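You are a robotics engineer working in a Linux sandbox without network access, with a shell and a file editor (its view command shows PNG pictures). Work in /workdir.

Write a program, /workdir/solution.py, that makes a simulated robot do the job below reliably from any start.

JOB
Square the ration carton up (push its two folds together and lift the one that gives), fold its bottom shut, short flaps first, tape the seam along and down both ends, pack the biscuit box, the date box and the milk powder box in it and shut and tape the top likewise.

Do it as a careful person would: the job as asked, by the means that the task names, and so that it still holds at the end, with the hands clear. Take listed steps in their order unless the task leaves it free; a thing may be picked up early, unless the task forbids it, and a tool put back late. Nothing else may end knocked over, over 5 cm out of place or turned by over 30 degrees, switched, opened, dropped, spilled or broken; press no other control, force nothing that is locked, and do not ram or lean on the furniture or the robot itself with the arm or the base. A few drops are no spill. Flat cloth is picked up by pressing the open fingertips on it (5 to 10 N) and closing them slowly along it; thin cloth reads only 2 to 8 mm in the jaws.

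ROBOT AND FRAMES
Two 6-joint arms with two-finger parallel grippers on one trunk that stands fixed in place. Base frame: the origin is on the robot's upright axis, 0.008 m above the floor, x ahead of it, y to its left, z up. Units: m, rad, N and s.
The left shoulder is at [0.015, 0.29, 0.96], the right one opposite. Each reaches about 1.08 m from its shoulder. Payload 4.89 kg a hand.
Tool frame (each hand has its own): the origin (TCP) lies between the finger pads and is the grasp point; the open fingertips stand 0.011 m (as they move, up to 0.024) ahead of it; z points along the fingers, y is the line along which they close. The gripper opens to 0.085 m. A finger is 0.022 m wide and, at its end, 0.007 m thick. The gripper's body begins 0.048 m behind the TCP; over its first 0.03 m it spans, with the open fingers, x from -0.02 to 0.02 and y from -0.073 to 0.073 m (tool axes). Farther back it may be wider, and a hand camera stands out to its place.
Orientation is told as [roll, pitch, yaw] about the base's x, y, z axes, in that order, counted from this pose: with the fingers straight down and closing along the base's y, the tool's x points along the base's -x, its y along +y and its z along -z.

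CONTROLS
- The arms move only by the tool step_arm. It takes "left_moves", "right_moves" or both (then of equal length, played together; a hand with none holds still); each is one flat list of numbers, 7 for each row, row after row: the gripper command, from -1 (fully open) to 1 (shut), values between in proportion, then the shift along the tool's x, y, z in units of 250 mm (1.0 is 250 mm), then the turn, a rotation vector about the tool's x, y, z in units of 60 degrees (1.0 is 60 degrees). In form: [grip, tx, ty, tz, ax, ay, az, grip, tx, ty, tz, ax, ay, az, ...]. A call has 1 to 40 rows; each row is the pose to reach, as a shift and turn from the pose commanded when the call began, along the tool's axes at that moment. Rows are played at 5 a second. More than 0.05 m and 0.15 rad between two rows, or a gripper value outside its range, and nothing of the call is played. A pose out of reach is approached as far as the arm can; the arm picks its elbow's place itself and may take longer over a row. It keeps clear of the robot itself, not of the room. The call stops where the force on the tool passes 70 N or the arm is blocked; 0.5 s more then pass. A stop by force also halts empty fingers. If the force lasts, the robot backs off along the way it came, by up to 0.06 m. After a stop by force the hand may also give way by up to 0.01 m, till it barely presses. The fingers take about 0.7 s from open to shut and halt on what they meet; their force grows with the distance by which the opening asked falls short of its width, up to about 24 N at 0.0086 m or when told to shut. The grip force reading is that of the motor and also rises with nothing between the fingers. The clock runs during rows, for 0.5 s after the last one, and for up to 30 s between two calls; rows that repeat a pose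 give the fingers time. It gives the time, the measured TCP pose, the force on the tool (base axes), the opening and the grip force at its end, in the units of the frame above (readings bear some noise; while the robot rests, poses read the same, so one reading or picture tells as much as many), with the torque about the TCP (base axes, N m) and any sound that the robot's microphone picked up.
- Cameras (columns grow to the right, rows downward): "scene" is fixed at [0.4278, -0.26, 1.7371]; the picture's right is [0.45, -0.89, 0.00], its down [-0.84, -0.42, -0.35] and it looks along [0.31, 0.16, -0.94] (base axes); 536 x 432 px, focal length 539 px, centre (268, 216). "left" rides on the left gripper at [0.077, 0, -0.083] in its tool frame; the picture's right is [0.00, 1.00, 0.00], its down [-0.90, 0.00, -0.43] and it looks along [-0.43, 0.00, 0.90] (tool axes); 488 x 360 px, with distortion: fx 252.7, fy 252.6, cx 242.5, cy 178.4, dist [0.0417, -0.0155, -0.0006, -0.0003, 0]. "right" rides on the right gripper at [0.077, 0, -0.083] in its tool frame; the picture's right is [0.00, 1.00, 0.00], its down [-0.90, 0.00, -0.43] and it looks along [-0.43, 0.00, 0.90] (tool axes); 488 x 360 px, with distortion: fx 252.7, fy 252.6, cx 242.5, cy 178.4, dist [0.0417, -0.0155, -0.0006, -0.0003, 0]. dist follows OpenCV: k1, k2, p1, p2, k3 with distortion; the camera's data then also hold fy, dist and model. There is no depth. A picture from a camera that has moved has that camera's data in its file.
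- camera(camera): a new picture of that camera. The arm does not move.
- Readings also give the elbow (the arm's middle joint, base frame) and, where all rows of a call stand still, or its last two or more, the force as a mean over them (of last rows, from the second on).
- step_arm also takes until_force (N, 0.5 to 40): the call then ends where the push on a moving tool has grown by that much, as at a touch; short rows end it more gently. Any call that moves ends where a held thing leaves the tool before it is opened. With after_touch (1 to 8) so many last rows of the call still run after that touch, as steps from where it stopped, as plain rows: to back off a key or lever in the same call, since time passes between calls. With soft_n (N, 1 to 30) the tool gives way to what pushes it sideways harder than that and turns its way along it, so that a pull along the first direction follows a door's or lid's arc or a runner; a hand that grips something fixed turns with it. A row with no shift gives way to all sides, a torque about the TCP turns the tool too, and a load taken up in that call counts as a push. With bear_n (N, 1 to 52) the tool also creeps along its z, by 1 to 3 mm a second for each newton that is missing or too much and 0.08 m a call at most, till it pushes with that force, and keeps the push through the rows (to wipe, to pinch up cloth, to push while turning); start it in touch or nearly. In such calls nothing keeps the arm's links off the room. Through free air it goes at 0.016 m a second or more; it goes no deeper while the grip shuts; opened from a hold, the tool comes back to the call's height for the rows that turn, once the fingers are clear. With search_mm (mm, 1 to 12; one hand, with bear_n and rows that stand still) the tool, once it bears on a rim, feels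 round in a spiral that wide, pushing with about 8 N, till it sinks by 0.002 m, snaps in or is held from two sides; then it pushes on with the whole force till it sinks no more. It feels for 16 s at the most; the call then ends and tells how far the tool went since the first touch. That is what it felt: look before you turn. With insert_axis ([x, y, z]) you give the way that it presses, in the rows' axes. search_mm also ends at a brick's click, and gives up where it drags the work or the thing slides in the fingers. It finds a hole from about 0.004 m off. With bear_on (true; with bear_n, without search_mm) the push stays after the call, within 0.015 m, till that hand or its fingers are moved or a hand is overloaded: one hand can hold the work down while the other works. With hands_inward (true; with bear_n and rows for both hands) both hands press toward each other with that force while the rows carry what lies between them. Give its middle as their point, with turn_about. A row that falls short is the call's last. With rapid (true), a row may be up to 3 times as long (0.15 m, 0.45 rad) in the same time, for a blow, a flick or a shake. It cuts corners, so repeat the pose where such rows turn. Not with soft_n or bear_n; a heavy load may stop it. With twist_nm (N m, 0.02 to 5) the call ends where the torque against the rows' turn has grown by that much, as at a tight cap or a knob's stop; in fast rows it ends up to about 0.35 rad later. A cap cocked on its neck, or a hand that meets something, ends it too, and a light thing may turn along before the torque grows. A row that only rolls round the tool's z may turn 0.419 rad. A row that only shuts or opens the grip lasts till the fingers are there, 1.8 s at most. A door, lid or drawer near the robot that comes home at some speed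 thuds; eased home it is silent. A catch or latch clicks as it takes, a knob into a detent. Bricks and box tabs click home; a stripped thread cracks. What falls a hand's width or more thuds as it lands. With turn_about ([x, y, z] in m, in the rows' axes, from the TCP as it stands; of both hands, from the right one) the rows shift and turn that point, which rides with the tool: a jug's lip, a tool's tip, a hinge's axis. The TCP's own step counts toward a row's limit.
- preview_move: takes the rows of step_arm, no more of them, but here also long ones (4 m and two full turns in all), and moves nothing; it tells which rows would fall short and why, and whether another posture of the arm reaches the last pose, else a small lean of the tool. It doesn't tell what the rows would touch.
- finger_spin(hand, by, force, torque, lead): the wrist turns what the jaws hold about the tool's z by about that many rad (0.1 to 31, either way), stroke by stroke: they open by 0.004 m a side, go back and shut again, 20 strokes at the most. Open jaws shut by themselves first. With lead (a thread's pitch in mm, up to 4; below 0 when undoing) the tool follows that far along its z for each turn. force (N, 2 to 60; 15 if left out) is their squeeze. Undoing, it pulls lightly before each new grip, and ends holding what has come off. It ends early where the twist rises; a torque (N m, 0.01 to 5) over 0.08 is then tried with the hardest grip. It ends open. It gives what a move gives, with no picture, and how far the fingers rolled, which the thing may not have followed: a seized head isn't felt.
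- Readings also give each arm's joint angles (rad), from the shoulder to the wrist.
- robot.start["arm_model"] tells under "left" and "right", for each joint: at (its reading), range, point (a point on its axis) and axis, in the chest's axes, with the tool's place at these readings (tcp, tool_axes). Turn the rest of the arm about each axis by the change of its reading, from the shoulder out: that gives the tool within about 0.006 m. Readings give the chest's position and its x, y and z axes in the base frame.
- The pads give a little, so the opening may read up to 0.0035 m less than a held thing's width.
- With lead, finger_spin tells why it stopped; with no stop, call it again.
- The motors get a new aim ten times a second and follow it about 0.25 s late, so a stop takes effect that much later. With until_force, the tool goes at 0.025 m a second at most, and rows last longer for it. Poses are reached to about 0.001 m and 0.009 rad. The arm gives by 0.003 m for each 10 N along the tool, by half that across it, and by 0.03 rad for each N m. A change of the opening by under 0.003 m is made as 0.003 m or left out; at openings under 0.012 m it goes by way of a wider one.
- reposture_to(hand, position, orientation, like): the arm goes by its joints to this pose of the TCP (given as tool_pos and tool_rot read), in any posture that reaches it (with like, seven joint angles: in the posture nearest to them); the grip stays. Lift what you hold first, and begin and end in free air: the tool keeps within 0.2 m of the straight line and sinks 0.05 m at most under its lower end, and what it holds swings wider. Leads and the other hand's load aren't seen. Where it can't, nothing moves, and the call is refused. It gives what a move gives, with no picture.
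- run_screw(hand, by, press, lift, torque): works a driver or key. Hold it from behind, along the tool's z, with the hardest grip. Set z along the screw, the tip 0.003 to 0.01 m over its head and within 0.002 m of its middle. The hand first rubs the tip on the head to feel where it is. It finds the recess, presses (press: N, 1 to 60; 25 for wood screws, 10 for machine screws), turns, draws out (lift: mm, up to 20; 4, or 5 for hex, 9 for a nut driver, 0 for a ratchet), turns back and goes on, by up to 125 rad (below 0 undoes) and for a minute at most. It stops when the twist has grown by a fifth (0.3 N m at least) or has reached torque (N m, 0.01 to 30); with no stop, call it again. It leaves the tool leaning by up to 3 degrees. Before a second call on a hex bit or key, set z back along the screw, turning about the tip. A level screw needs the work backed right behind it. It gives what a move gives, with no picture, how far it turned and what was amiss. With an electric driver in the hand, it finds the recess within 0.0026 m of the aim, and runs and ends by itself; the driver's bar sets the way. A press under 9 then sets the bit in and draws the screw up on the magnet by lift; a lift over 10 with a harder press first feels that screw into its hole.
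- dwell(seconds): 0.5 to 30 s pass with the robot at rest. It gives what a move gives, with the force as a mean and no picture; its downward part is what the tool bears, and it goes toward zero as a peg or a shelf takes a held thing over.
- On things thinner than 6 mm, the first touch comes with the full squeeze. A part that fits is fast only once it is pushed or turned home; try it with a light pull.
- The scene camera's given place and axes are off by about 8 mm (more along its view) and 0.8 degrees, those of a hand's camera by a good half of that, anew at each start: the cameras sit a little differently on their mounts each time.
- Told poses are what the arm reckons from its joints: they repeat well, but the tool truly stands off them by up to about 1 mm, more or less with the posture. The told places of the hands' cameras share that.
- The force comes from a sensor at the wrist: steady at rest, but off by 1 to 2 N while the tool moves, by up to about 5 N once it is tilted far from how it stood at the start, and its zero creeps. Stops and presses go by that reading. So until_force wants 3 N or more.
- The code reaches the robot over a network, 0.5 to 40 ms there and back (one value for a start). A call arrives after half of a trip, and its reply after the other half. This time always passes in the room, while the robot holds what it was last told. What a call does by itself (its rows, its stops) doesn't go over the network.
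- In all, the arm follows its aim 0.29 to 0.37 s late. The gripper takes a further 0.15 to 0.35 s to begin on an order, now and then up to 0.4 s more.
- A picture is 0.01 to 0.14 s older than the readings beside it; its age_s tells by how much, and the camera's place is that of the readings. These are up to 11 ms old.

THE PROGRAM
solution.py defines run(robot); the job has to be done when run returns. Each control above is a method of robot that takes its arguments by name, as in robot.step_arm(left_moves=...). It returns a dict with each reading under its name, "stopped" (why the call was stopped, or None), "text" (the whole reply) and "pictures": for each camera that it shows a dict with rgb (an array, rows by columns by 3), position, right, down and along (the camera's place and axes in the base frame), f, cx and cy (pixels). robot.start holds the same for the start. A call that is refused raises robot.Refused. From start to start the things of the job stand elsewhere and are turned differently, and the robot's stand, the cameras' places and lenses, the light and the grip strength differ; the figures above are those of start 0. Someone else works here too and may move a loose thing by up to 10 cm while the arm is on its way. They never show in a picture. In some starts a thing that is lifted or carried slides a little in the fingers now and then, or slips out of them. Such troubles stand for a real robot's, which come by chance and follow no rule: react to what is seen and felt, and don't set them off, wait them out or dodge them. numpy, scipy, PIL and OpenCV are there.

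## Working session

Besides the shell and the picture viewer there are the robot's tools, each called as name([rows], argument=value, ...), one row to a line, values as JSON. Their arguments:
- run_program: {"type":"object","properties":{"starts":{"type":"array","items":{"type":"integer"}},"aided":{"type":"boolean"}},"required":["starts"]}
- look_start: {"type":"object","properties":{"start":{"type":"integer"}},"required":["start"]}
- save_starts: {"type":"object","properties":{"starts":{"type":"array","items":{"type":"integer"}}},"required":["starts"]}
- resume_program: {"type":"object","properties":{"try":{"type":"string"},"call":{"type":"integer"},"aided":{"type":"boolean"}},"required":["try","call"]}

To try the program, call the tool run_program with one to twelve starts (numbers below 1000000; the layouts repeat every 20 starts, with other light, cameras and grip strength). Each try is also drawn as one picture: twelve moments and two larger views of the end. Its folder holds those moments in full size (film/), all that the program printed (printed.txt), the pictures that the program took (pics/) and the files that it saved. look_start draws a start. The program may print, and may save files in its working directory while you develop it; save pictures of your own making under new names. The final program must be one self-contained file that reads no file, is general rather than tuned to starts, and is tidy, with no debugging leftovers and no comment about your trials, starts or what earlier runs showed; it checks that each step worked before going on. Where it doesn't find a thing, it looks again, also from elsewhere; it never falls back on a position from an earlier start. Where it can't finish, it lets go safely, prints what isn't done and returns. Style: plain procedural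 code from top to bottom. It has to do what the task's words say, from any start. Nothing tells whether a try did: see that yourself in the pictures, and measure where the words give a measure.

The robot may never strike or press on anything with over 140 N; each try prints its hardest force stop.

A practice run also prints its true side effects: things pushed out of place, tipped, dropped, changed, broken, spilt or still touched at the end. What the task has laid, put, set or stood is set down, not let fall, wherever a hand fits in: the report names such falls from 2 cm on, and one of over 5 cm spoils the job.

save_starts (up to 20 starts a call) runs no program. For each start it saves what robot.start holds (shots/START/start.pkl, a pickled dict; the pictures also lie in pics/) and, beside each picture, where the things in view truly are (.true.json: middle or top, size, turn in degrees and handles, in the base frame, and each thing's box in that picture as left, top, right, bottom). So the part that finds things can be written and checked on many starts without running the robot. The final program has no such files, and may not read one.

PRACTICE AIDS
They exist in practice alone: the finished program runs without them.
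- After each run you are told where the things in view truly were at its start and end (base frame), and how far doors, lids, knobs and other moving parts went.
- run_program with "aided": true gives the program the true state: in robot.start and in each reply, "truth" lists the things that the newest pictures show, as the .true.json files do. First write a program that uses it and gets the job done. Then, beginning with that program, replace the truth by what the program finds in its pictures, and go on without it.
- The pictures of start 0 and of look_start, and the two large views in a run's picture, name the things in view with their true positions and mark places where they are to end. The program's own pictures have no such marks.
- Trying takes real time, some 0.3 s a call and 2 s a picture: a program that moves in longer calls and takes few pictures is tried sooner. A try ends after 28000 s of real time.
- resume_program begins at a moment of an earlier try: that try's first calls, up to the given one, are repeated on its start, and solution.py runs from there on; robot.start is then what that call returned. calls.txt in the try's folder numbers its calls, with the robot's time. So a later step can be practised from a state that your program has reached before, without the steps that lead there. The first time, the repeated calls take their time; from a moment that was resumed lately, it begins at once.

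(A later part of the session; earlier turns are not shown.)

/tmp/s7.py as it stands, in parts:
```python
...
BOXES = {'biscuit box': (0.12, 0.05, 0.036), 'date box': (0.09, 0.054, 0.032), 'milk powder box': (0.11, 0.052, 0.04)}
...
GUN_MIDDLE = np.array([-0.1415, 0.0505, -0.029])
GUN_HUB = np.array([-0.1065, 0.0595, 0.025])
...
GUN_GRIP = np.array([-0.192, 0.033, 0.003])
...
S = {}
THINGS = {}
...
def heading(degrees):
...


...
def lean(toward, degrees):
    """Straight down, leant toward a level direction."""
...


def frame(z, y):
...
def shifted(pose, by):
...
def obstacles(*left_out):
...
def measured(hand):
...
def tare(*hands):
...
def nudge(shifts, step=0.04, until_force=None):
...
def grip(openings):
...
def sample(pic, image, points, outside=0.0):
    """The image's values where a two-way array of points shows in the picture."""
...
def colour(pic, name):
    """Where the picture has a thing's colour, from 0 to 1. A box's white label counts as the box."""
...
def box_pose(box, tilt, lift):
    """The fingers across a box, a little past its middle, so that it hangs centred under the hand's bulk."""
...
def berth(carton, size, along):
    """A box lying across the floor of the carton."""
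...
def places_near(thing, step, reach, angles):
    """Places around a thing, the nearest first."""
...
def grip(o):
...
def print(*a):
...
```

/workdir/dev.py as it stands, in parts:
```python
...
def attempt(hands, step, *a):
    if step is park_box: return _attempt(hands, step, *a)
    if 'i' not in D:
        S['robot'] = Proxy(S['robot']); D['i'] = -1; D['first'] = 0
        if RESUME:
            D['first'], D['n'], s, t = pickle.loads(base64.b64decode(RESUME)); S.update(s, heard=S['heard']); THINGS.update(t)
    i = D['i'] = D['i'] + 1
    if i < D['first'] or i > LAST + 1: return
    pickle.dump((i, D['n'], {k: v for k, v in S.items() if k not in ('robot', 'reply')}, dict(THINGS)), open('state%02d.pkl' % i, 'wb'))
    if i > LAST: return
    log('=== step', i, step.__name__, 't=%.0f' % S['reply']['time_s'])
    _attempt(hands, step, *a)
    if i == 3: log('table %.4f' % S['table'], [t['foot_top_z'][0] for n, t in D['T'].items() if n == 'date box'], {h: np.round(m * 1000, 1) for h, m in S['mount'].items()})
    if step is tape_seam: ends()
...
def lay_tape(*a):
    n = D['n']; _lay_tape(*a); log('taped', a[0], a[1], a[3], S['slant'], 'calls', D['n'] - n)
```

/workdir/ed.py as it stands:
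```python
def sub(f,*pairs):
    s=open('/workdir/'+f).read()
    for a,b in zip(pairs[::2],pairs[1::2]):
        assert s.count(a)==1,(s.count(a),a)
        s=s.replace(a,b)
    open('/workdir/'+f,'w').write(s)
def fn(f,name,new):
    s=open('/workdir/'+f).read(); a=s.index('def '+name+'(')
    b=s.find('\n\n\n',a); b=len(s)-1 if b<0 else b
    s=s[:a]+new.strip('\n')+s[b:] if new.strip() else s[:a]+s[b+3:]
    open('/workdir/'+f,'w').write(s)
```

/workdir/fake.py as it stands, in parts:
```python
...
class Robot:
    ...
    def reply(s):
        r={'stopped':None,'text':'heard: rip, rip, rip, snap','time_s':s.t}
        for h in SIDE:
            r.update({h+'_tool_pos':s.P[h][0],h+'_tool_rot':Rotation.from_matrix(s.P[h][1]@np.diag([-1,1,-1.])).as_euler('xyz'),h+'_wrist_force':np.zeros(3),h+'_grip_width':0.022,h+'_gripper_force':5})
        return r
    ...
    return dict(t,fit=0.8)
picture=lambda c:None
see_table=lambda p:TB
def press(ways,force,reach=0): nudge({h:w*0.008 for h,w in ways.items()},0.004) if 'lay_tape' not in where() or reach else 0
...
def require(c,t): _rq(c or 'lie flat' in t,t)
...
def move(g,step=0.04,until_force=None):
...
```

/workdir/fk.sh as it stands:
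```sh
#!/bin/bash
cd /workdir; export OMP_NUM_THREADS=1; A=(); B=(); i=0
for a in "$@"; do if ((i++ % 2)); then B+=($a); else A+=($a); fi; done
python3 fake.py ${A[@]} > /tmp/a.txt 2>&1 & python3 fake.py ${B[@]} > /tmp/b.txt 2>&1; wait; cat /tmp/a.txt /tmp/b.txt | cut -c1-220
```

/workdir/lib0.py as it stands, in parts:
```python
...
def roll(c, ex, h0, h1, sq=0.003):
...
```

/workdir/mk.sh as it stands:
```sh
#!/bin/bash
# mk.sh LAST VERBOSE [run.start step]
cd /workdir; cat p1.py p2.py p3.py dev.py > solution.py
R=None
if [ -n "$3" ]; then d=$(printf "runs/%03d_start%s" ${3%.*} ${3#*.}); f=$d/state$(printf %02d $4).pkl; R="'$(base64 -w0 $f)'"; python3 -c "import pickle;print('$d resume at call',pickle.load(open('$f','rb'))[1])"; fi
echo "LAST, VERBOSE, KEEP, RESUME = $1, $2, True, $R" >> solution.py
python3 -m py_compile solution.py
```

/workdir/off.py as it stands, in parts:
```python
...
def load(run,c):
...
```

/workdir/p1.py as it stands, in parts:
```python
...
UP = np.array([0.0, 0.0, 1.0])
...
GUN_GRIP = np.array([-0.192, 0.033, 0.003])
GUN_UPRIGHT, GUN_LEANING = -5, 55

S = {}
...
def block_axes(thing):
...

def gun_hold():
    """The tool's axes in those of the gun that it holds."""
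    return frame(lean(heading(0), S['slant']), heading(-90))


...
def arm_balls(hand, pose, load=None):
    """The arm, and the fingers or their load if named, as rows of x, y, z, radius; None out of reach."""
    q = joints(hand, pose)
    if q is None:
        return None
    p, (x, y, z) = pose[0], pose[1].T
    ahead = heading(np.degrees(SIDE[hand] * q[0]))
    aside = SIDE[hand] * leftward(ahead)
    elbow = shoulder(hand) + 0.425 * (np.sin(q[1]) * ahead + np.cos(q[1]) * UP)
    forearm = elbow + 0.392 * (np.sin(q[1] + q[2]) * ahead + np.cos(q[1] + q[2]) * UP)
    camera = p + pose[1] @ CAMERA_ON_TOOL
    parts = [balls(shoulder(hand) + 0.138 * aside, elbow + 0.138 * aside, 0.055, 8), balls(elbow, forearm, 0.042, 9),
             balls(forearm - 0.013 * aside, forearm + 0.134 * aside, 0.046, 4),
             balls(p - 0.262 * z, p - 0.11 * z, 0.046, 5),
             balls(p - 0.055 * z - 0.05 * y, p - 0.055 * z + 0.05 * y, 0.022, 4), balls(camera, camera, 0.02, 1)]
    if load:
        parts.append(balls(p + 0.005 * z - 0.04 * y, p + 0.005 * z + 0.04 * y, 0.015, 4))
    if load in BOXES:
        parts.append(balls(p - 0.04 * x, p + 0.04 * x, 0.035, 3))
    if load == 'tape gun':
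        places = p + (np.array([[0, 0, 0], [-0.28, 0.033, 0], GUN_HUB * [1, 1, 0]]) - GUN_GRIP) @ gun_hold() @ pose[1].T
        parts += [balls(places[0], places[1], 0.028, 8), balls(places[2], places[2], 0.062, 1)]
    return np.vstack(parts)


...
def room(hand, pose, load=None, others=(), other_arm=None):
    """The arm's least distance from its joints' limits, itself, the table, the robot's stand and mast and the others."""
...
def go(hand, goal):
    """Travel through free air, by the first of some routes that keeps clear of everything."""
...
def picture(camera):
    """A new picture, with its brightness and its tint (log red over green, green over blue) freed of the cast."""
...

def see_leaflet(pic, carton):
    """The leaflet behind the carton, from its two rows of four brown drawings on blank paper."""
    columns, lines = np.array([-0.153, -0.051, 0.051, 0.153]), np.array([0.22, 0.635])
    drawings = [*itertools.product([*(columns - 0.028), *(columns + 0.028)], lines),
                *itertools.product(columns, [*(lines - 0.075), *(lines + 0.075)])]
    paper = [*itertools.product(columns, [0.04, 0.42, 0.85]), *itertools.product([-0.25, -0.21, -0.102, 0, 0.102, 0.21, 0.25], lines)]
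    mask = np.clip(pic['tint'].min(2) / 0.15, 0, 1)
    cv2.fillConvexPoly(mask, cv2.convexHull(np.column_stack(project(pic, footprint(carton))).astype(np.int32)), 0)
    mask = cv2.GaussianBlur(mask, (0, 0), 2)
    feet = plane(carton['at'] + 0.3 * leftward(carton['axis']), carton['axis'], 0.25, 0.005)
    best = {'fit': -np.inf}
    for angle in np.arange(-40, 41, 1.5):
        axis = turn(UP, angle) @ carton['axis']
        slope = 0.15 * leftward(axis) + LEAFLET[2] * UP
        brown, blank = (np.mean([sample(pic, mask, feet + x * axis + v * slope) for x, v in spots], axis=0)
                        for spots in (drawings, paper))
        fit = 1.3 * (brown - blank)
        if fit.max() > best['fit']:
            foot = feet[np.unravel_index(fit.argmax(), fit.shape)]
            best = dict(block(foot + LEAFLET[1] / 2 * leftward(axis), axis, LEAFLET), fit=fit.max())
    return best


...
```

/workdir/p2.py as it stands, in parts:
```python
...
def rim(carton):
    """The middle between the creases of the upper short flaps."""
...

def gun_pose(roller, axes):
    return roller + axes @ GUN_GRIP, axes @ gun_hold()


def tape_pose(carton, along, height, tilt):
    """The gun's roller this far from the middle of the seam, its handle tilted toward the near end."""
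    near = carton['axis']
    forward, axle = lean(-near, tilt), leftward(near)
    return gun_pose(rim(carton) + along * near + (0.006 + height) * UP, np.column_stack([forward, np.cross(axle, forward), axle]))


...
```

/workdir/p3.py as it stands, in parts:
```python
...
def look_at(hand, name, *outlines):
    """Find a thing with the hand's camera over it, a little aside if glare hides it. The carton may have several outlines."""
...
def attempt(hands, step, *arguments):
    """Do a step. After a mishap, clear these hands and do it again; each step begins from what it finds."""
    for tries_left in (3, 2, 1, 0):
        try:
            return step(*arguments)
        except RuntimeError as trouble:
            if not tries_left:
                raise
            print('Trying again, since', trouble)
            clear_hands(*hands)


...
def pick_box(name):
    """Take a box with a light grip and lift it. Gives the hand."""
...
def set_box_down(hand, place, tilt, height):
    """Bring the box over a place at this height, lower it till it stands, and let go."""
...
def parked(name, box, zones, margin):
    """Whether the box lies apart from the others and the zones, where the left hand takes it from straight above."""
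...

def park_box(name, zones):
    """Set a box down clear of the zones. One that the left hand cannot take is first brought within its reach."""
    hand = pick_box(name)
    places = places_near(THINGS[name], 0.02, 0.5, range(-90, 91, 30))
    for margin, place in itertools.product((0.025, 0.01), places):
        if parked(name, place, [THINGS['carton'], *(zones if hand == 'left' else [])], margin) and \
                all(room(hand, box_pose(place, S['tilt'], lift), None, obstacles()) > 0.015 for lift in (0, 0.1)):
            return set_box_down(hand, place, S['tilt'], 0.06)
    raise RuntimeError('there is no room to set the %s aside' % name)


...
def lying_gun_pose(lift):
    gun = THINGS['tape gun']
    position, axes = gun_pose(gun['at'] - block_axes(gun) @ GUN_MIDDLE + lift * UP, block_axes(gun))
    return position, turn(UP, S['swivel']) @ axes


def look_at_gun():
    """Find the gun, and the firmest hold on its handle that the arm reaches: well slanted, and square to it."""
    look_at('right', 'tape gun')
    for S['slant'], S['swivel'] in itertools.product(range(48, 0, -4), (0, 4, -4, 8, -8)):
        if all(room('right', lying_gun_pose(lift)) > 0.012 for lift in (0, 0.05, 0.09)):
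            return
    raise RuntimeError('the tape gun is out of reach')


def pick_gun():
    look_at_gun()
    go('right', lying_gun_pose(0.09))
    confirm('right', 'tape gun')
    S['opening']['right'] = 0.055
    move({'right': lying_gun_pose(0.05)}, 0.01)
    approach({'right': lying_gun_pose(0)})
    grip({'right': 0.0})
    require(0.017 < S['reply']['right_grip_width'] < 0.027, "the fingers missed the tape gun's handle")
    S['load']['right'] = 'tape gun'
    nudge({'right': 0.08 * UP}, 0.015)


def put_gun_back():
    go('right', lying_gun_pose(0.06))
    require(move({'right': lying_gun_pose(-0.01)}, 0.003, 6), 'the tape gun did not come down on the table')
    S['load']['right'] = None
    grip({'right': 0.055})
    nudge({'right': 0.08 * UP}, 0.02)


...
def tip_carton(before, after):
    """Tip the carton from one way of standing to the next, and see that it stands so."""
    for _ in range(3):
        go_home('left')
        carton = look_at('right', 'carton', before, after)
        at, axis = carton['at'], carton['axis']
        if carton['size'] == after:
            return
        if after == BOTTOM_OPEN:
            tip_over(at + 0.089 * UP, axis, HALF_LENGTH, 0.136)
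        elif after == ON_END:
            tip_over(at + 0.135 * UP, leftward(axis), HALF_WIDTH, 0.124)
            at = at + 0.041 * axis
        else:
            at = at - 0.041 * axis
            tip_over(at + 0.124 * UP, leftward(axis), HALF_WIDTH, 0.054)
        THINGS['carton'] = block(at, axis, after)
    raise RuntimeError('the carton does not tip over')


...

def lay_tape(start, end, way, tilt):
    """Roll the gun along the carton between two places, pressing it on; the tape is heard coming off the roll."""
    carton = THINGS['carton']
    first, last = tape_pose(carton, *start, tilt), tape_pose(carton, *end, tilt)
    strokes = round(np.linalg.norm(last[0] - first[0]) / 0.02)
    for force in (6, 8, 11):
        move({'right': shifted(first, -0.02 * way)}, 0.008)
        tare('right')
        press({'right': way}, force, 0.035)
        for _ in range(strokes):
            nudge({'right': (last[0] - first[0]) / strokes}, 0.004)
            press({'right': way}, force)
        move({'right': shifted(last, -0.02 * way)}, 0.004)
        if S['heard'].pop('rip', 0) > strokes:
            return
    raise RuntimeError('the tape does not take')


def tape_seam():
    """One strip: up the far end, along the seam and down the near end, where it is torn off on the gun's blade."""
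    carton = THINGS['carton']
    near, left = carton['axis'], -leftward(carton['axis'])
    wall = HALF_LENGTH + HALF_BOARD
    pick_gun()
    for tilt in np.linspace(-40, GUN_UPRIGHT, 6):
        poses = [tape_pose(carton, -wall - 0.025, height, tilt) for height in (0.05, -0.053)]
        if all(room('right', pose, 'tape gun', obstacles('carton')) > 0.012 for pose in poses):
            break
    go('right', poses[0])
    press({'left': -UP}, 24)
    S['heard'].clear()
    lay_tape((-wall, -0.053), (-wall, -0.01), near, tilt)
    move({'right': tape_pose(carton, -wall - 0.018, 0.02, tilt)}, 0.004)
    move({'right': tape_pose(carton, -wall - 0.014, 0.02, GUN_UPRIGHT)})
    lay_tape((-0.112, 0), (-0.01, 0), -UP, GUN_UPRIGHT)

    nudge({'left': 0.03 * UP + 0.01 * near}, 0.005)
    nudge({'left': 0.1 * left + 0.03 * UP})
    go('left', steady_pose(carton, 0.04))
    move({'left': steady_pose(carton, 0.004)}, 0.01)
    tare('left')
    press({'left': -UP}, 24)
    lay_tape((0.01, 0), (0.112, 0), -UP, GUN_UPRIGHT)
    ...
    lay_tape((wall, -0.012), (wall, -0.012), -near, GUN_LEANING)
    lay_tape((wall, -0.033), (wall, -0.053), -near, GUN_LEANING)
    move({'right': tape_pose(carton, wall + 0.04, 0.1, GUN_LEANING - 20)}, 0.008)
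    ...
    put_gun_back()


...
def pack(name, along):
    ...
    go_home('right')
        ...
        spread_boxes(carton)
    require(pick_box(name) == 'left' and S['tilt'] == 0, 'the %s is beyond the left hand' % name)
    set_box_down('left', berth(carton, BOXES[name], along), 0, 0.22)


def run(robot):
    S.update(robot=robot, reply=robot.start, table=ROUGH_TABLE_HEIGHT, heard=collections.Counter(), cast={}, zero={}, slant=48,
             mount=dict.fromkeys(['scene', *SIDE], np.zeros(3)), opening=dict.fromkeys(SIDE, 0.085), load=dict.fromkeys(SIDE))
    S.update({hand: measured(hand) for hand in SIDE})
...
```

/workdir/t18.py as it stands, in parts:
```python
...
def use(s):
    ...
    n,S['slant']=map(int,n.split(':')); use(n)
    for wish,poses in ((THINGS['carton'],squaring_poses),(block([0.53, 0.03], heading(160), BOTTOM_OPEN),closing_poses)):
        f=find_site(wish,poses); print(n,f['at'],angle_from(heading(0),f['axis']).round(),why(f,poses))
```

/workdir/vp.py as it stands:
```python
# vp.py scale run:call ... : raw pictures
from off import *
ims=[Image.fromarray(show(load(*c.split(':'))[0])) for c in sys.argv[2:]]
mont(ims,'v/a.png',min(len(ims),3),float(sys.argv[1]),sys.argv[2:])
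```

View /workdir/v/a.png

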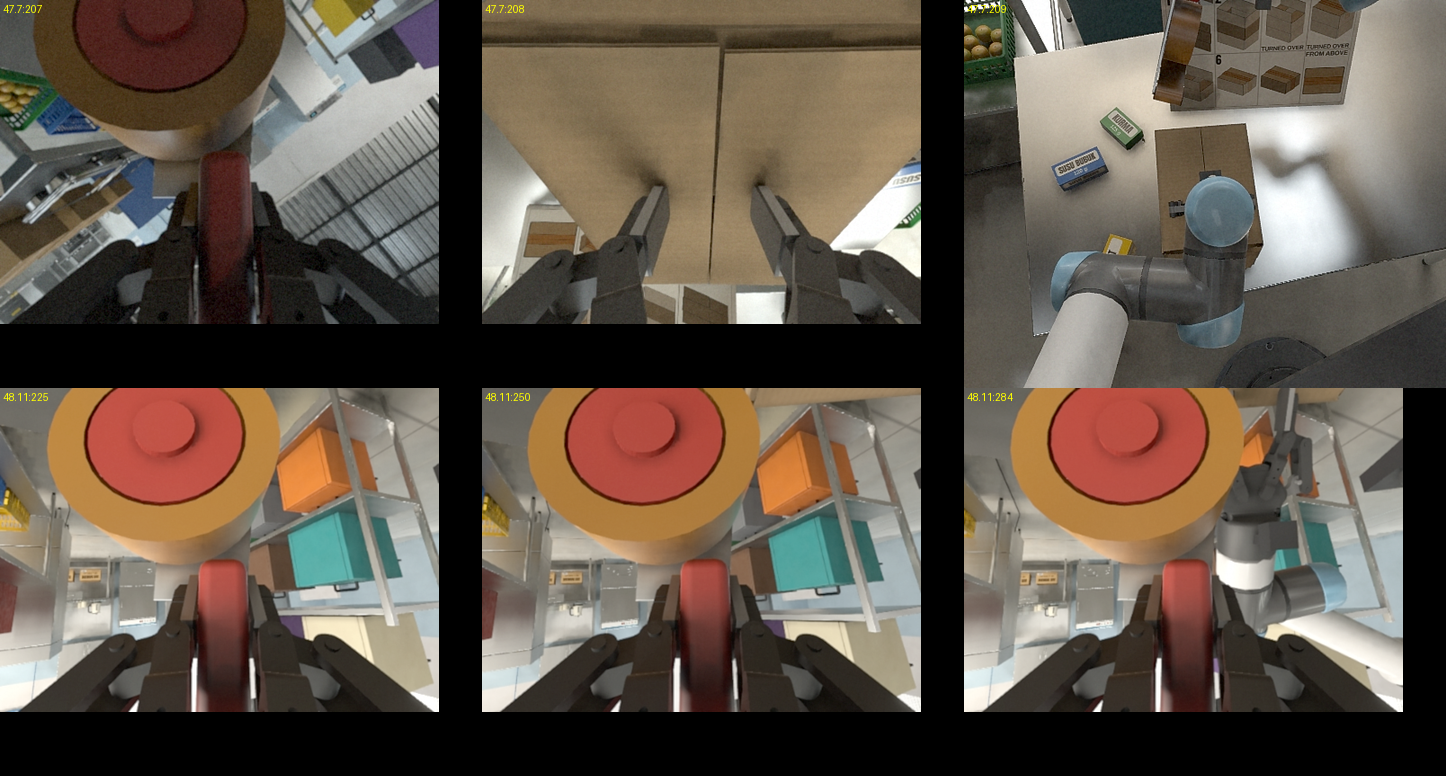

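```bash
cd /workdir && cat > t22.py <<'EOF'
from off import *
def fit(pic,slides,rad=0.034,zz=0.0):
    p,R=measured('right'); mask=cv2.GaussianBlur(colour(pic,'tape gun').astype(np.float32),(0,0),2)
    circle=np.array([heading(a) for a in range(0,360,6)])
    rings=GUN_HUB+[0,0,zz]-GUN_GRIP+np.array([circle*(rad+d) for d in (-0.0015,0.0015)])
    def score(c):
        h=frame(lean(heading(0),c[0]),heading(-90))
        i,o=sample(pic,mask,p+(rings+[c[1],c[2],0])@h@R.T,np.nan); return np.nansum(i-o)/60
    b=max(itertools.product(np.arange(10,66,0.5),slides,np.arange(-0.008,0.009,0.001)),key=score); return np.array(b)*[1,1000,1000],round(score(b),2)
for a in sys.argv[1:]:
    pic,T=load(*a.split(':')); p,R=measured('right'); c=(np.array(T['red tape gun']['centre'])-p)@R; m=GUN_MIDDLE*[1,1,0]-GUN_GRIP
    print(a,S['slant'],'true',c,np.degrees(np.arctan2(c[2],c[0])-np.arctan2(-m[2],m[0])).round(1),round(np.hypot(c[0],c[2])-np.hypot(m[0],m[2]),4),S['mount']['right'])
    print('   ',fit(pic,[0]),fit(pic,np.arange(-0.012,0.013,0.002)),fit(pic,np.arange(-0.012,0.013,0.002),0.036))
EOF
python3 t22.py 47.7:207 48.11:225 48.11:317 48.11:496 48.11:575
```

```text
47.7:207 20 true [ 0.044 -0.018  0.03 ] 31.2 0.0026 [-0.004 -0.001 -0.001]
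    (array([31.5,  0. , -1. ]), np.float32(0.25)) (array([29.5,  4. , -2. ]), np.float32(0.46)) (array([34.5,  6. ,  0. ]), np.float32(0.48))
48.11:225 40 true [ 0.035 -0.018  0.033] 40.0 -0.0024 [-0.001 -0.001 -0.   ]
    (array([42.,  0.,  4.]), np.float32(0.29)) (array([38., -4., -1.]), np.float32(0.64)) (array([40.5, -2. ,  0. ]), np.float32(0.65))
48.11:317 40 true [ 0.035 -0.016  0.033] 39.2 -0.0025 [-0.001 -0.001 -0.   ]
    (array([40.5,  0. ,  2. ]), np.float32(0.29)) (array([36.5, -4. , -3. ]), np.float32(0.62)) (array([39., -2., -2.]), np.float32(0.6))
48.11:496 48 true [ 0.032 -0.018  0.038] 47.1 -0.0008 [-0.001 -0.001 -0.   ]
    (array([47.,  0.,  1.]), np.float32(0.47)) (array([45., -4., -1.]), np.float32(0.73)) (array([48.,  0.,  0.]), np.float32(0.8))
48.11:575 48 true [ 0.031 -0.017  0.038] 47.3 -0.001 [-0.001 -0.001 -0.   ]
    (array([46.5,  0. ,  1. ]), np.float32(0.47)) (array([45., -4., -1.]), np.float32(0.77)) (array([47.5,  0. ,  0. ]), np.float32(0.8))
```

```bash
cd /workdir && cat > e.py <<'EOF'
from ed import *
fn('p1.py','gun_hold','''
def gun_hold(slant, slide=0.0):
    """The tool's pose in the axes of the gun that it holds."""
    return GUN_GRIP + [slide, 0, 0], frame(lean(heading(0), slant), heading(-90))


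def on_held_gun(points, pose, hold):
    """Where points of the gun are in the room."""
    return pose[0] + (points - hold[0]) @ hold[1] @ pose[1].T
''')
sub('p1.py',"places = p + (np.array([[0, 0, 0], [-0.28, 0.033, 0], GUN_HUB * [1, 1, 0]]) - GUN_GRIP) @ gun_hold() @ pose[1].T",
"places = on_held_gun(np.array([[0, 0, 0], [-0.28, 0.033, 0], GUN_HUB * [1, 1, 0]]), pose, S['hold'])",
"def see_leaflet(",'''def see_hold(pic):
    """How the gun has swung and slid in the fingers, from the rim of its red hub."""
    mask = cv2.GaussianBlur(colour(pic, 'tape gun').astype(np.float32), (0, 0), 2)
    rings = GUN_HUB + np.multiply.outer([0.0337, 0.0367], [heading(angle) for angle in range(0, 360, 6)])
    pose = measured('right')

    def fit(hold):
        covers = (sample(pic, mask, on_held_gun(rings + [0, aside, 0], pose, hold), 0.5) for aside in np.arange(-8, 9) / 1000)
        return max(np.mean(inner - outer) for inner, outer in covers)

    best = max(itertools.starmap(gun_hold, itertools.product(range(10, 70), np.arange(-20, 21, 2) / 1000)), key=fit)
    return best if fit(best) > 0.2 else None


def see_leaflet(''',
"GUN_UPRIGHT, GUN_LEANING = -5, 55","GUN_UPRIGHT, GUN_LEANING = -5, 55\nGUN_SAGS_TO = 32")
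fn('p2.py','gun_pose','''
def gun_pose(roller, axes, hold):
    return roller + axes @ hold[0], axes @ hold[1]
''')
sub('p2.py',"""    return gun_pose(rim(carton) + along * near + (0.006 + height) * UP, np.column_stack([forward, np.cross(axle, forward), axle]))
""","""    axes = np.column_stack([forward, np.cross(axle, forward), axle])
    return gun_pose(rim(carton) + along * near + (0.006 + height) * UP, axes, S['hold'])
""")
sub('p3.py',"lift * UP, block_axes(gun))","lift * UP, block_axes(gun), gun_hold(S['slant']))",
"""(0, 0.05, 0.09)):
            return
""","""(0, 0.05, 0.09)):
            S['hold'] = gun_hold(max(S['slant'], GUN_SAGS_TO))
            return
""","lying_gun_pose(lift)) > 0.012","lying_gun_pose(lift)) > 0.006","go('right', lying_gun_pose(0.06))","go('right', lying_gun_pose(0.08))",
"""            return
    raise RuntimeError('the tape does not take')""","""            return
        S['hold'] = see_hold(picture('right')) or S['hold']
    raise RuntimeError('the tape does not take')""",
"""    first, last = tape_pose(carton, *start, tilt), tape_pose(carton, *end, tilt)
    strokes = round(np.linalg.norm(last[0] - first[0]) / 0.02)
    for force in (6, 8, 11):
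""","""    strokes = round(np.linalg.norm(np.subtract(end, start)) / 0.02)
    for force in (6, 8, 10):
        first, last = tape_pose(carton, *start, tilt), tape_pose(carton, *end, tilt)
""","""    go('right', poses[0])
""","""    go('right', poses[0])
    S['hold'] = see_hold(picture('right')) or S['hold']
""",", slant=48,\n",",\n")
sub('dev.py',"a[3], S['slant'], ","a[3], S['slant'], 'hold %.0f %.3f' % (np.degrees(np.arcsin(S['hold'][1][0, 2])), S['hold'][0][0] - GUN_GRIP[0]), ",
"S.update(s, heard=S['heard']);","S.update(s, heard=S['heard']); S.setdefault('hold', gun_hold(48));")
sub('fake.py',"picture=lambda c:None","picture=see_hold=lambda c:None")
sub('t18.py',"use(n)\n    for wish","use(n); S['hold']=gun_hold(S['slant'])\n    for wish")
EOF
python3 e.py; ./mk.sh 99 1 44.7 9
```

```text
runs/044_start7 resume at call 196
```

resume_program(try="044_start7", call=196, aided=true)

```text
start 7: the program ran to its end; ended at 1454 s after 480 calls; force stops 0; side effects: none; picture: runs/049_start7/film.png
truly, at the start (base frame, m): biscuit box middle [0.526, 0.202, 0.75], turned -42.0 degrees; ration carton inside top [0.427, -0.074, 0.82], turned -83.0 degrees; date box middle [0.803, 0.128, 0.748], turned -159.0 degrees; milk powder box middle [0.684, 0.091, 0.752], turned -87.0 degrees; leaflet middle [0.814, -0.226, 0.865], turned -112.0 degrees; ration carton back top flap middle [0.585, -0.226, 0.744], turned to 0.0 degrees (shut 90.0, open 0.0); ration carton back wall middle [0.492, -0.237, 0.744], turned to 178.0 degrees (shut 90.0, open 0.0); red tape gun middle [0.487, -0.475, 0.761], turned -8.0 degrees; ration carton back bottom flap middle [0.399, -0.249, 0.744], turned to 0.0 degrees (shut 90.0, open 0.0); ration carton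 front top flap middle [0.564, -0.057, 0.734], turned to 0.0 degrees (shut 90.0, open 0.0); ration carton left top flap middle [0.556, -0.023, 0.741], turned to 0.0 degrees (shut 90.0, open 0.0); ration carton left wall middle [0.466, -0.034, 0.741], turned to 2.0 degrees (shut 90.0, open 0.0); ration carton front bottom flap middle [0.378, -0.081, 0.734], turned to 0.0 degrees (shut 90.0, open 0.0)
truly, at the end (base frame, m): ration carton middle [0.499, -0.047, 0.784], turned 161.0 degrees; biscuit box middle [0.598, 0.003, 0.757], turned -103.0 degrees; ration carton inside top [0.527, 0.035, 0.74], turned 161.0 degrees; date box middle [0.449, 0.058, 0.755], turned 61.0 degrees; milk powder box middle [0.638, 0.151, 0.752], turned -105.0 degrees; red tape gun middle [0.456, -0.514, 0.761], turned 24.0 degrees
truly, parts that move: ration carton back top flap turns from 90 (shut) to 0 (open) degrees: 0 at the start, 0 to 2.1 on the way, 1.4 at the end; ration carton back wall turns from 90 (shut) to 0 (open) degrees: 178 at the start, 90.7 to 178 on the way, 90.8 at the end; ration carton back bottom flap turns from 90 (shut) to 0 (open) degrees: 0 at the start, 0 to 90.3 on the way, 90 at the end; ration carton front top flap turns from 90 (shut) to 0 (open) degrees: 0 at the start, -0.5 to 0.3 on the way, 0.3 at the end; ration carton left top flap turns from 90 (shut) to 0 (open) degrees: 0 at the start, 0 to 0 on the way, -0 at the end; ration carton left wall turns from 90 (shut) to 0 (open) degrees: 2 at the start, 2 to 89.3 on the way, 89.2 at the end; ration carton front bottom flap turns from 90 (shut) to 0 (open) degrees: 0 at the start, 0 to 90.3 on the way, 90 at the end; ration carton left bottom flap turns from 90 (shut) to 0 (open) degrees: 90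 at the start, 89.5 to 90 on the way, 89.8 at the end
Trying again, since the tape does not take
Trying again, since the tape gun slipped out of the fingers
Trying again, since the tape does not take
Trying again, since the biscuit box slipped out of the fingers
Trying again, since the milk powder box slipped out of the fingers
Trying again, since the milk powder box is beyond the left hand
Trying again, since the milk powder box is beyond the left hand
Stopped, since the milk powder box is beyond the left hand. Not done: packing the milk powder box, shutting the top, taping the top.
```

```bash
cd /workdir && grep -E "taped|PRINT|REACH|STOP|===" runs/049_start7/log.txt | cut -c1-200; grep "press right" runs/049_start7/log.txt | head -4
```

```text
 196 === step 9 tape_seam t=533
 259 PRINT Trying again, since the tape does not take [('tape_seam', 1254), ('lay_tape', 1420), ('lay_tape', 1237)] [[-1.6, -0.3, 22.8], [-1.0, -3.5, -3.6]]
 278 STOP stopped in row 7 (right hand): the held thing left the tool; the commanded pose is now the measured one
 278 PRINT Trying again, since the tape gun slipped out of the fingers [('tape_seam', 1250), ('go', 372), ('play', 274)] [[-1.6, 0.0, 5.8], [-0.6, -0.5, 0.8]]
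 351 PRINT Trying again, since the tape does not take [('tape_seam', 1254), ('lay_tape', 1420), ('lay_tape', 1237)] [[-2.8, 0.3, 21.3], [-1.2, -3.9, -3.8]]
 392 taped (-0.124, -0.053) (-0.124, -0.01) -40.0 28 hold 37 -0.004 calls 16
 414 taped (-0.112, 0) (-0.01, 0) -5 28 hold 37 -0.004 calls 20
 415 STOP stopped in row 5 (left hand): the held thing left the tool; the commanded pose is now the measured one
 448 taped (0.01, 0) (0.112, 0) -5 28 hold 37 -0.004 calls 25
 458 taped (0.124, -0.012) (0.124, -0.012) 55 28 hold 37 -0.004 calls 8
 467 taped (0.124, -0.033) (0.124, -0.053) 55 28 hold 37 -0.004 calls 9
 485 === step 10 tip_carton t=1016
 504 === step 11 tip_carton t=1070
 522 === step 12 bring_to_site t=1120
 524 === step 13 pack t=1122
 538 STOP stopped in row 4 (left hand): the held thing left the tool; the commanded pose is now the measured one
 538 PRINT Trying again, since the biscuit box slipped out of the fingers [('pack', 1298), ('set_box_down', 932), ('go', 372), ('play', 274)] [[0.1, 0.4, -1.0], [0.0, -0.5, -0.2]]
 558 === step 14 pack t=1200
 575 === step 15 pack t=1240
 595 STOP stopped in row 12 (left hand): the held thing left the tool; the commanded pose is now the measured one
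 595 PRINT Trying again, since the milk powder box slipped out of the fingers [('pack', 1298), ('set_box_down', 932), ('go', 372), ('play', 274)] [[0.6, -0.3, -0.5], [0.3, 0.7, -0.3]]
 618 PRINT Trying again, since the milk powder box is beyond the left hand [('pack', 1297), ('require', 221)] [[1.1, 0.3, -1.8], [1.1, 0.2, -0.3]]
 643 PRINT Trying again, since the milk powder box is beyond the left hand [('pack', 1297), ('require', 221)] [[1.3, 0.3, -2.9], [-0.2, -0.2, 0.1]]
 668 PRINT Stopped, since the milk powder box is beyond the left hand. Not done: packing the milk powder box, shutting the top, taping the top. [('attempt', 1415), ('attempt', 874), ('pack', 1297), ('
 219 press right 6.3/6 went 15.9 calls 10 [ 0.794 -0.064  0.999]
 221 press right 5.5/6 went 0.7 calls 1 [ 0.793 -0.064  1.02 ]
 223 press right 5.9/6 went 0.9 calls 1 [ 0.793 -0.064  1.042]
 236 press right 7.2/8 went 18.9 calls 10 [ 0.792 -0.063  1.   ]
```

```bash
cd /workdir && awk '$1<=393' runs/049_start7/log.txt | cut -c1-150; ls runs/049_start7/cam* | head -24 | sed 's/.*cam0*//' | tr '\n' ' '; python3 vp.py 1.2 49.7:260 49.7:352
```

```text
 196 === step 9 tape_seam t=533
 198 see tape gun [ 0.489 -0.475] -8 h0.058 fit 0.84 ERR [2. 0.] mm 0.4 deg 
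 200 see tape gun [ 0.489 -0.476] -8 h0.058 fit 0.82 ERR [ 2. -1.] mm 0.2 deg 
 203 grip {'right': 0.0} [(0.0221, 35.6)]
 208 press left 23.1/24 went 0.0 calls 0 [0.483 0.049 0.943]
 219 press right 6.3/6 went 15.9 calls 10 [ 0.794 -0.064  0.999]
 220    ['heard: rip'] [3.3, -5.7, -4.2]
 221 press right 5.5/6 went 0.7 calls 1 [ 0.793 -0.064  1.02 ]
 222    ['heard: rip'] [2.7, -5.7, -5.4]
 223 press right 5.9/6 went 0.9 calls 1 [ 0.793 -0.064  1.042]
 226    ['heard: snap'] [-0.6, -4.0, -3.5]
 236 press right 7.2/8 went 18.9 calls 10 [ 0.792 -0.063  1.   ]
 237    ['heard: rip'] [4.8, -6.0, -4.8]
 238 press right 7.0/8 went 0.8 calls 1 [ 0.791 -0.063  1.021]
 239    ['heard: rip'] [5.8, -6.5, -4.3]
 239 press right 6.9/8 went 0.0 calls 0 [ 0.791 -0.064  1.042]
 242    ['heard: snap'] [-0.8, -3.5, -3.3]
 252 press right 9.0/10 went 22.1 calls 10 [ 0.79  -0.063  1.   ]
 253    ['heard: rip'] [6.2, -6.6, -5.0]
 255 press right 9.1/10 went 1.7 calls 2 [ 0.789 -0.062  1.022]
 256    ['heard: rip'] [6.9, -6.6, -5.3]
 257 press right 9.1/10 went 0.6 calls 1 [ 0.787 -0.062  1.042]
 259 PRINT Trying again, since the tape does not take [('tape_seam', 1254), ('lay_tape', 1420), ('lay_tape', 1237)] [[-1.6, -0.3, 22.8], [-1.0, -3.5, 
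 261    ['heard: snap'] [-1.4, -0.6, -3.6]
 264 grip {'right': 0.055} [(0.0547, 0.0)]
 270 see tape gun [ 0.489 -0.474] -7 h0.058 fit 0.80 ERR [2. 0.] mm 0.9 deg 
 273 see tape gun [ 0.488 -0.475] -7 h0.058 fit 0.83 ERR [ 1. -1.] mm 0.9 deg 
 276 grip {'right': 0.0} [(0.0221, 36.2)]
 278 STOP stopped in row 7 (right hand): the held thing left the tool; the commanded pose is now the measured one
 278 PRINT Trying again, since the tape gun slipped out of the fingers [('tape_seam', 1250), ('go', 372), ('play', 274)] [[-1.6, 0.0, 5.8], [-0.6, -0.
 280 grip {'right': 0.012} [(0.012, 0.2)]
 283 see tape gun [ 0.468 -0.516] 5 h0.058 fit 0.83 ERR [3. 1.] mm 1.0 deg 
 285 see tape gun [ 0.468 -0.516] 5 h0.058 fit 0.84 ERR [3. 1.] mm 0.5 deg 
 287 see tape gun [ 0.468 -0.518] 4 h0.058 fit 0.82 ERR [ 3. -1.] mm 0.2 deg 
 290 grip {'right': 0.0} [(0.0221, 35.5)]
 297 press left 22.2/24 went 12.4 calls 3 [0.482 0.048 0.943]
 306 press right 5.2/6 went 15.8 calls 8 [ 0.794 -0.064  0.998]
 307    ['heard: rip'] [2.5, -5.4, -5.0]
 309 press right 5.3/6 went 1.5 calls 2 [ 0.793 -0.064  1.019]
 310    ['heard: rip'] [3.8, -5.0, -4.2]
 313 press right 6.4/6 went 1.5 calls 3 [ 0.792 -0.064  1.041]
 316    ['heard: snap'] [-0.2, -3.6, -3.4]
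 326 press right 7.3/8 went 20.3 calls 10 [ 0.791 -0.063  0.998]
 327    ['heard: rip'] [4.7, -5.8, -3.7]
 329 press right 7.7/8 went 1.4 calls 2 [ 0.79  -0.063  1.019]
 330    ['heard: rip'] [5.3, -5.9, -5.1]
 332 press right 7.1/8 went 1.2 calls 2 [ 0.789 -0.063  1.04 ]
 335    ['heard: snap'] [-1.1, -3.2, -3.7]
 343 press right 9.1/10 went 19.6 calls 8 [ 0.791 -0.063  0.996]
 344    ['heard: rip'] [5.2, -6.3, -4.5]
 346 press right 9.8/10 went 1.8 calls 2 [ 0.79  -0.063  1.018]
 347    ['heard: rip'] [6.9, -6.1, -5.2]
 349 press right 10.3/10 went 1.1 calls 2 [ 0.789 -0.063  1.039]
 351 PRINT Trying again, since the tape does not take [('tape_seam', 1254), ('lay_tape', 1420), ('lay_tape', 1237)] [[-2.8, 0.3, 21.3], [-1.2, -3.9, -
 353    ['heard: snap'] [-0.2, -1.0, -3.7]
 356 grip {'right': 0.055} [(0.0547, 0.0)]
 362 see tape gun [ 0.465 -0.508] 14 h0.058 fit 0.83 ERR [2. 0.] mm 0.7 deg 
 365 see tape gun [ 0.466 -0.51 ] 13 h0.058 fit 0.82 ERR [ 2. -2.] mm 0.5 deg 
 368 grip {'right': 0.0} [(0.0221, 35.7)]
 376 press left 22.1/24 went 10.0 calls 3 [0.483 0.047 0.943]
 385    ['heard: rip'] [3.8, -5.5, -2.9]
 386 press right 5.7/6 went 13.9 calls 9 [ 0.796 -0.066  0.999]
 387    ['heard: rip'] [3.3, -5.5, -4.4]
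 389 press right 5.7/6 went 1.2 calls 2 [ 0.795 -0.066  1.02 ]
 390    ['heard: rip'] [3.7, -5.5, -4.4]
 391 press right 6.0/6 went 0.5 calls 1 [ 0.795 -0.066  1.041]
 392 taped (-0.124, -0.053) (-0.124, -0.01) -40.0 28 hold 37 -0.004 calls 16
198.pkl 200.pkl 208.pkl 225.pkl 241.pkl 259.pkl 260.pkl 270.pkl 273.pkl 279.pkl 283.pkl 285.pkl 287.pkl 294.pkl 315.pkl 334.pkl 351.pkl 352.pkl 362.pkl 365.pkl 373.pkl 479.pkl 482.pkl 485.pkl 
```

View /workdir/v/a.png

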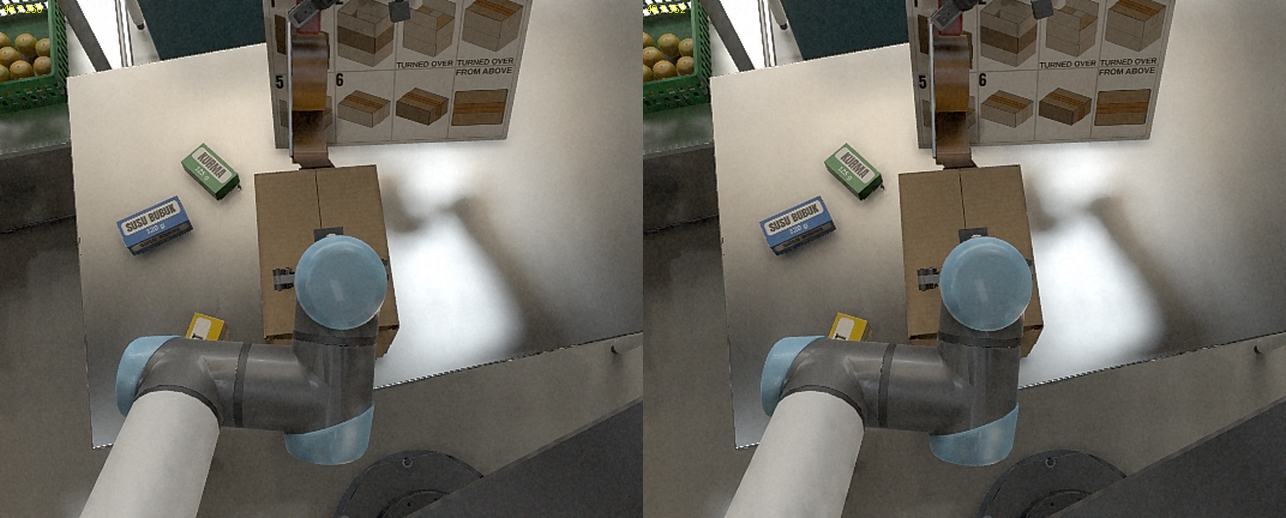

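```bash
cd /workdir && cat > e.py <<'EOF'
from ed import *
fn('p3.py','lay_tape','''
def lay_tape(start, end, way, tilt):
    """Roll the gun along the carton between two places, pressing it on. Every 2 cm of tape is heard leaving the roll."""
    carton = THINGS['carton']
    lengths = round(np.linalg.norm(np.subtract(end, start)) / 0.02)
    for force in (6.5, 8, 10):
        first, last = tape_pose(carton, *start, tilt), tape_pose(carton, *end, tilt)
        move({'right': shifted(first, -0.02 * way)}, 0.008)
        tare('right')
        press({'right': way}, force, 0.04)
        for _ in range(2 * lengths):
            nudge({'right': (last[0] - first[0]) / (2 * lengths)}, 0.004)
            press({'right': way}, force)
        move({'right': shifted(last, -0.02 * way)}, 0.004)
        if S['heard'].pop('rip', 0) > lengths:
            return
        S['hold'] = see_hold(picture('right')) or S['hold']
    raise RuntimeError('the tape does not take')
''')
sub('p3.py',"lay_tape((-wall, -0.053), (-wall, -0.01), near, tilt)","lay_tape((-wall, -0.051), (-wall, -0.005), near, tilt)",
"lay_tape((wall, -0.033), (wall, -0.053)","lay_tape((wall, -0.03), (wall, -0.053)")
fn('p3.py','look_at_gun','''
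def plan_gun_grasp(slant=48):
    """The firmest hold on the lying gun's handle that the arm reaches: up to this slant, and square to it."""
    for S['slant'], S['swivel'] in itertools.product(range(slant, 0, -4), (0, 4, -4, 8, -8)):
        if all(room('right', lying_gun_pose(lift)) > 0.006 for lift in (0, 0.05, 0.09)):
            return gun_hold(max(S['slant'], GUN_SAGS_TO))
    raise RuntimeError('the tape gun is out of reach')
''')
sub('p3.py',"""def pick_gun():
    look_at_gun()
""","""def pick_gun():
    gun = look_at('right', 'tape gun')
    S['hold'] = plan_gun_grasp()
""","""    S['load']['right'] = 'tape gun'
""","""    S['load']['right'] = 'tape gun'
    S.setdefault('gun place', gun)
""","""    go('right', lying_gun_pose(0.08))
""","""    THINGS['tape gun'] = S['gun place']
    plan_gun_grasp(S['slant'])
    go('right', lying_gun_pose(0.09))
""","""    S['load']['right'] = None
    grip({'right': 0.055})
""","""    S['load']['right'] = None
    del S['gun place']
    grip({'right': 0.055})
""","""    look_at_gun()
    S['squaring site']""","""    look_at('right', 'tape gun')
    S['hold'] = plan_gun_grasp()
    S['squaring site']""")
fn('p3.py','park_box','''
def set_box_aside(hand, zones):
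    """Set the held box down clear of the zones. The right hand only brings it within reach of the left one."""
    name = S['load'][hand]
    places = places_near(THINGS[name], 0.02, 0.5, range(-90, 91, 30))
    for margin, place in itertools.product((0.025, 0.01), places):
        if parked(name, place, [THINGS['carton'], *(zones if hand == 'left' else [])], margin) and \\
                all(room(hand, box_pose(place, S['tilt'], lift), None, obstacles()) > 0.015 for lift in (0, 0.1)):
            return set_box_down(hand, place, S['tilt'], 0.06)
    raise RuntimeError('there is no room to set the %s aside' % name)


def park_box(name, zones):
    set_box_aside(pick_box(name), zones)
''')
sub('p3.py',"""    require(pick_box(name) == 'left' and S['tilt'] == 0, 'the %s is beyond the left hand' % name)
    set_box_down('left', berth(carton, BOXES[name], along), 0, 0.22)
""","""    for _ in range(3):
        hand = pick_box(name)
        if hand == 'left' and S['tilt'] == 0:
            return set_box_down(hand, berth(carton, BOXES[name], along), 0, 0.22)
        set_box_aside(hand, [])
    raise RuntimeError('the %s is beyond the left hand' % name)
""","for tries_left in (3, 2, 1, 0):","for tries_left in range(4, -1, -1):")
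sub('fake.py',"'heard: rip, rip, rip, snap'","'heard: rip, rip, snap'")
EOF
python3 e.py; ./fk.sh 0 1 2 3 4 5 6 7 8 9 10 11 12 13 14 15 16 17 18; ./mk.sh 99 1
```

```text
0 {'s': '[ 0.69 -0.09] -78 m0.025', 'gun': (48, 0), 'c': '[0.53 0.01] 160 m0.026', 'parks': 3} t=872 cpu=10
2 {'s': '[ 0.66 -0.09] -79 m0.024', 'gun': (48, 0), 'c': '[0.53 0.01] 160 m0.026', 'parks': 3} t=883 cpu=7
4 {'s': '[ 0.51 -0.09] -84 m0.023', 'gun': (48, 4), 'c': '[ 0.52 -0.02] 142 m0.025', 'parks': 3} t=857 cpu=17
6 {'s': '[ 0.71 -0.16] -84 m0.028', 'gun': (48, 0), 'c': '[ 0.65 -0.05] 170 m0.026', 'parks': 2} t=891 cpu=8
8 {'s': '[ 0.61 -0.27] -87 m0.027', 'gun': (48, 0), 'c': '[0.53 0.01] 160 m0.022', 'parks': 3} t=858 cpu=7 
      leaflet (0.001, 'tape_seam:1281/put_gun_back:1006')
10 {'s': '[ 0.6  -0.22] -88 m0.028', 'gun': (48, 0), 'c': '[0.55 0.03] 160 m0.026', 'parks': 3} t=827 cpu=6
12 {'s': '[ 0.55 -0.16] -86 m0.028', 'gun': (48, 0), 'c': '[0.53 0.03] 150 m0.026', 'parks': 3} t=866 cpu=7
14 {'s': '[ 0.54 -0.26] -96 m0.025', 'gun': (48, 0), 'c': '[0.53 0.01] 160 m0.026', 'parks': 3} t=818 cpu=6
16 {'s': '[ 0.52 -0.23] -94 m0.028', 'gun': (48, 0), 'c': '[ 0.52 -0.02] 142 m0.025', 'parks': 2} t=837 cpu=16
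18 {'s': '[ 0.49 -0.08] -90 m0.027', 'gun': (32, -8), 'c': '[0.53 0.01] 160 m0.026', 'parks': 2} t=816 cpu=6
1 {'s': '[ 0.54 -0.29] -100 m0.022', 'gun': (44, 0), 'c': '[0.53 0.01] 160 m0.026', 'parks': 3} t=869 cpu=11
3 {'s': '[ 0.6  -0.17] -82 m0.025', 'gun': (48, 0), 'c': '[0.53 0.01] 160 m0.026', 'parks': 2} t=807 cpu=6
5 {'s': '[ 0.51 -0.14] -86 m0.026', 'gun': (40, 4), 'c': '[ 0.51 -0.  ] 156 m0.019', 'parks': 2} t=815 cpu=21 
      leaflet (0.001, 'tip_carton:1148/tip_over:1129')
7 {'s': '[ 0.49 -0.12] -93 m0.025', 'gun': (16, 0), 'c': '[0.53 0.01] 160 m0.026', 'parks': 2} t=843 cpu=6
9 {'s': '[ 0.64 -0.17] -92 m0.028', 'gun': (48, 0), 'c': '[0.57 0.03] 160 m0.026', 'parks': 3} t=867 cpu=7
11 {'s': '[ 0.71 -0.21] -93 m0.021', 'gun': (48, -8), 'c': '[ 0.68 -0.11] 170 m0.011', 'parks': 3} t=883 cpu=31
13 {'s': '[0.46 0.05] -104 m0.018', 'gun': (48, 0), 'c': '[ 0.45 -0.03] 138 m0.003', 'parks': 3} t=869 cpu=20 
      leaflet (-0.0, 'tip_carton:1148/tip_over:1129')
15 {'s': '[ 0.52 -0.18] -88 m0.024', 'gun': (48, 0), 'c': '[ 0.5  -0.01] 142 m0.023', 'parks': 3} t=855 cpu=12
17 {'s': '[ 0.51 -0.14] -99 m0.022', 'gun': (48, 0), 'c': '[0.53 0.03] 150 m0.026', 'parks': 3} t=856 cpu=7
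```

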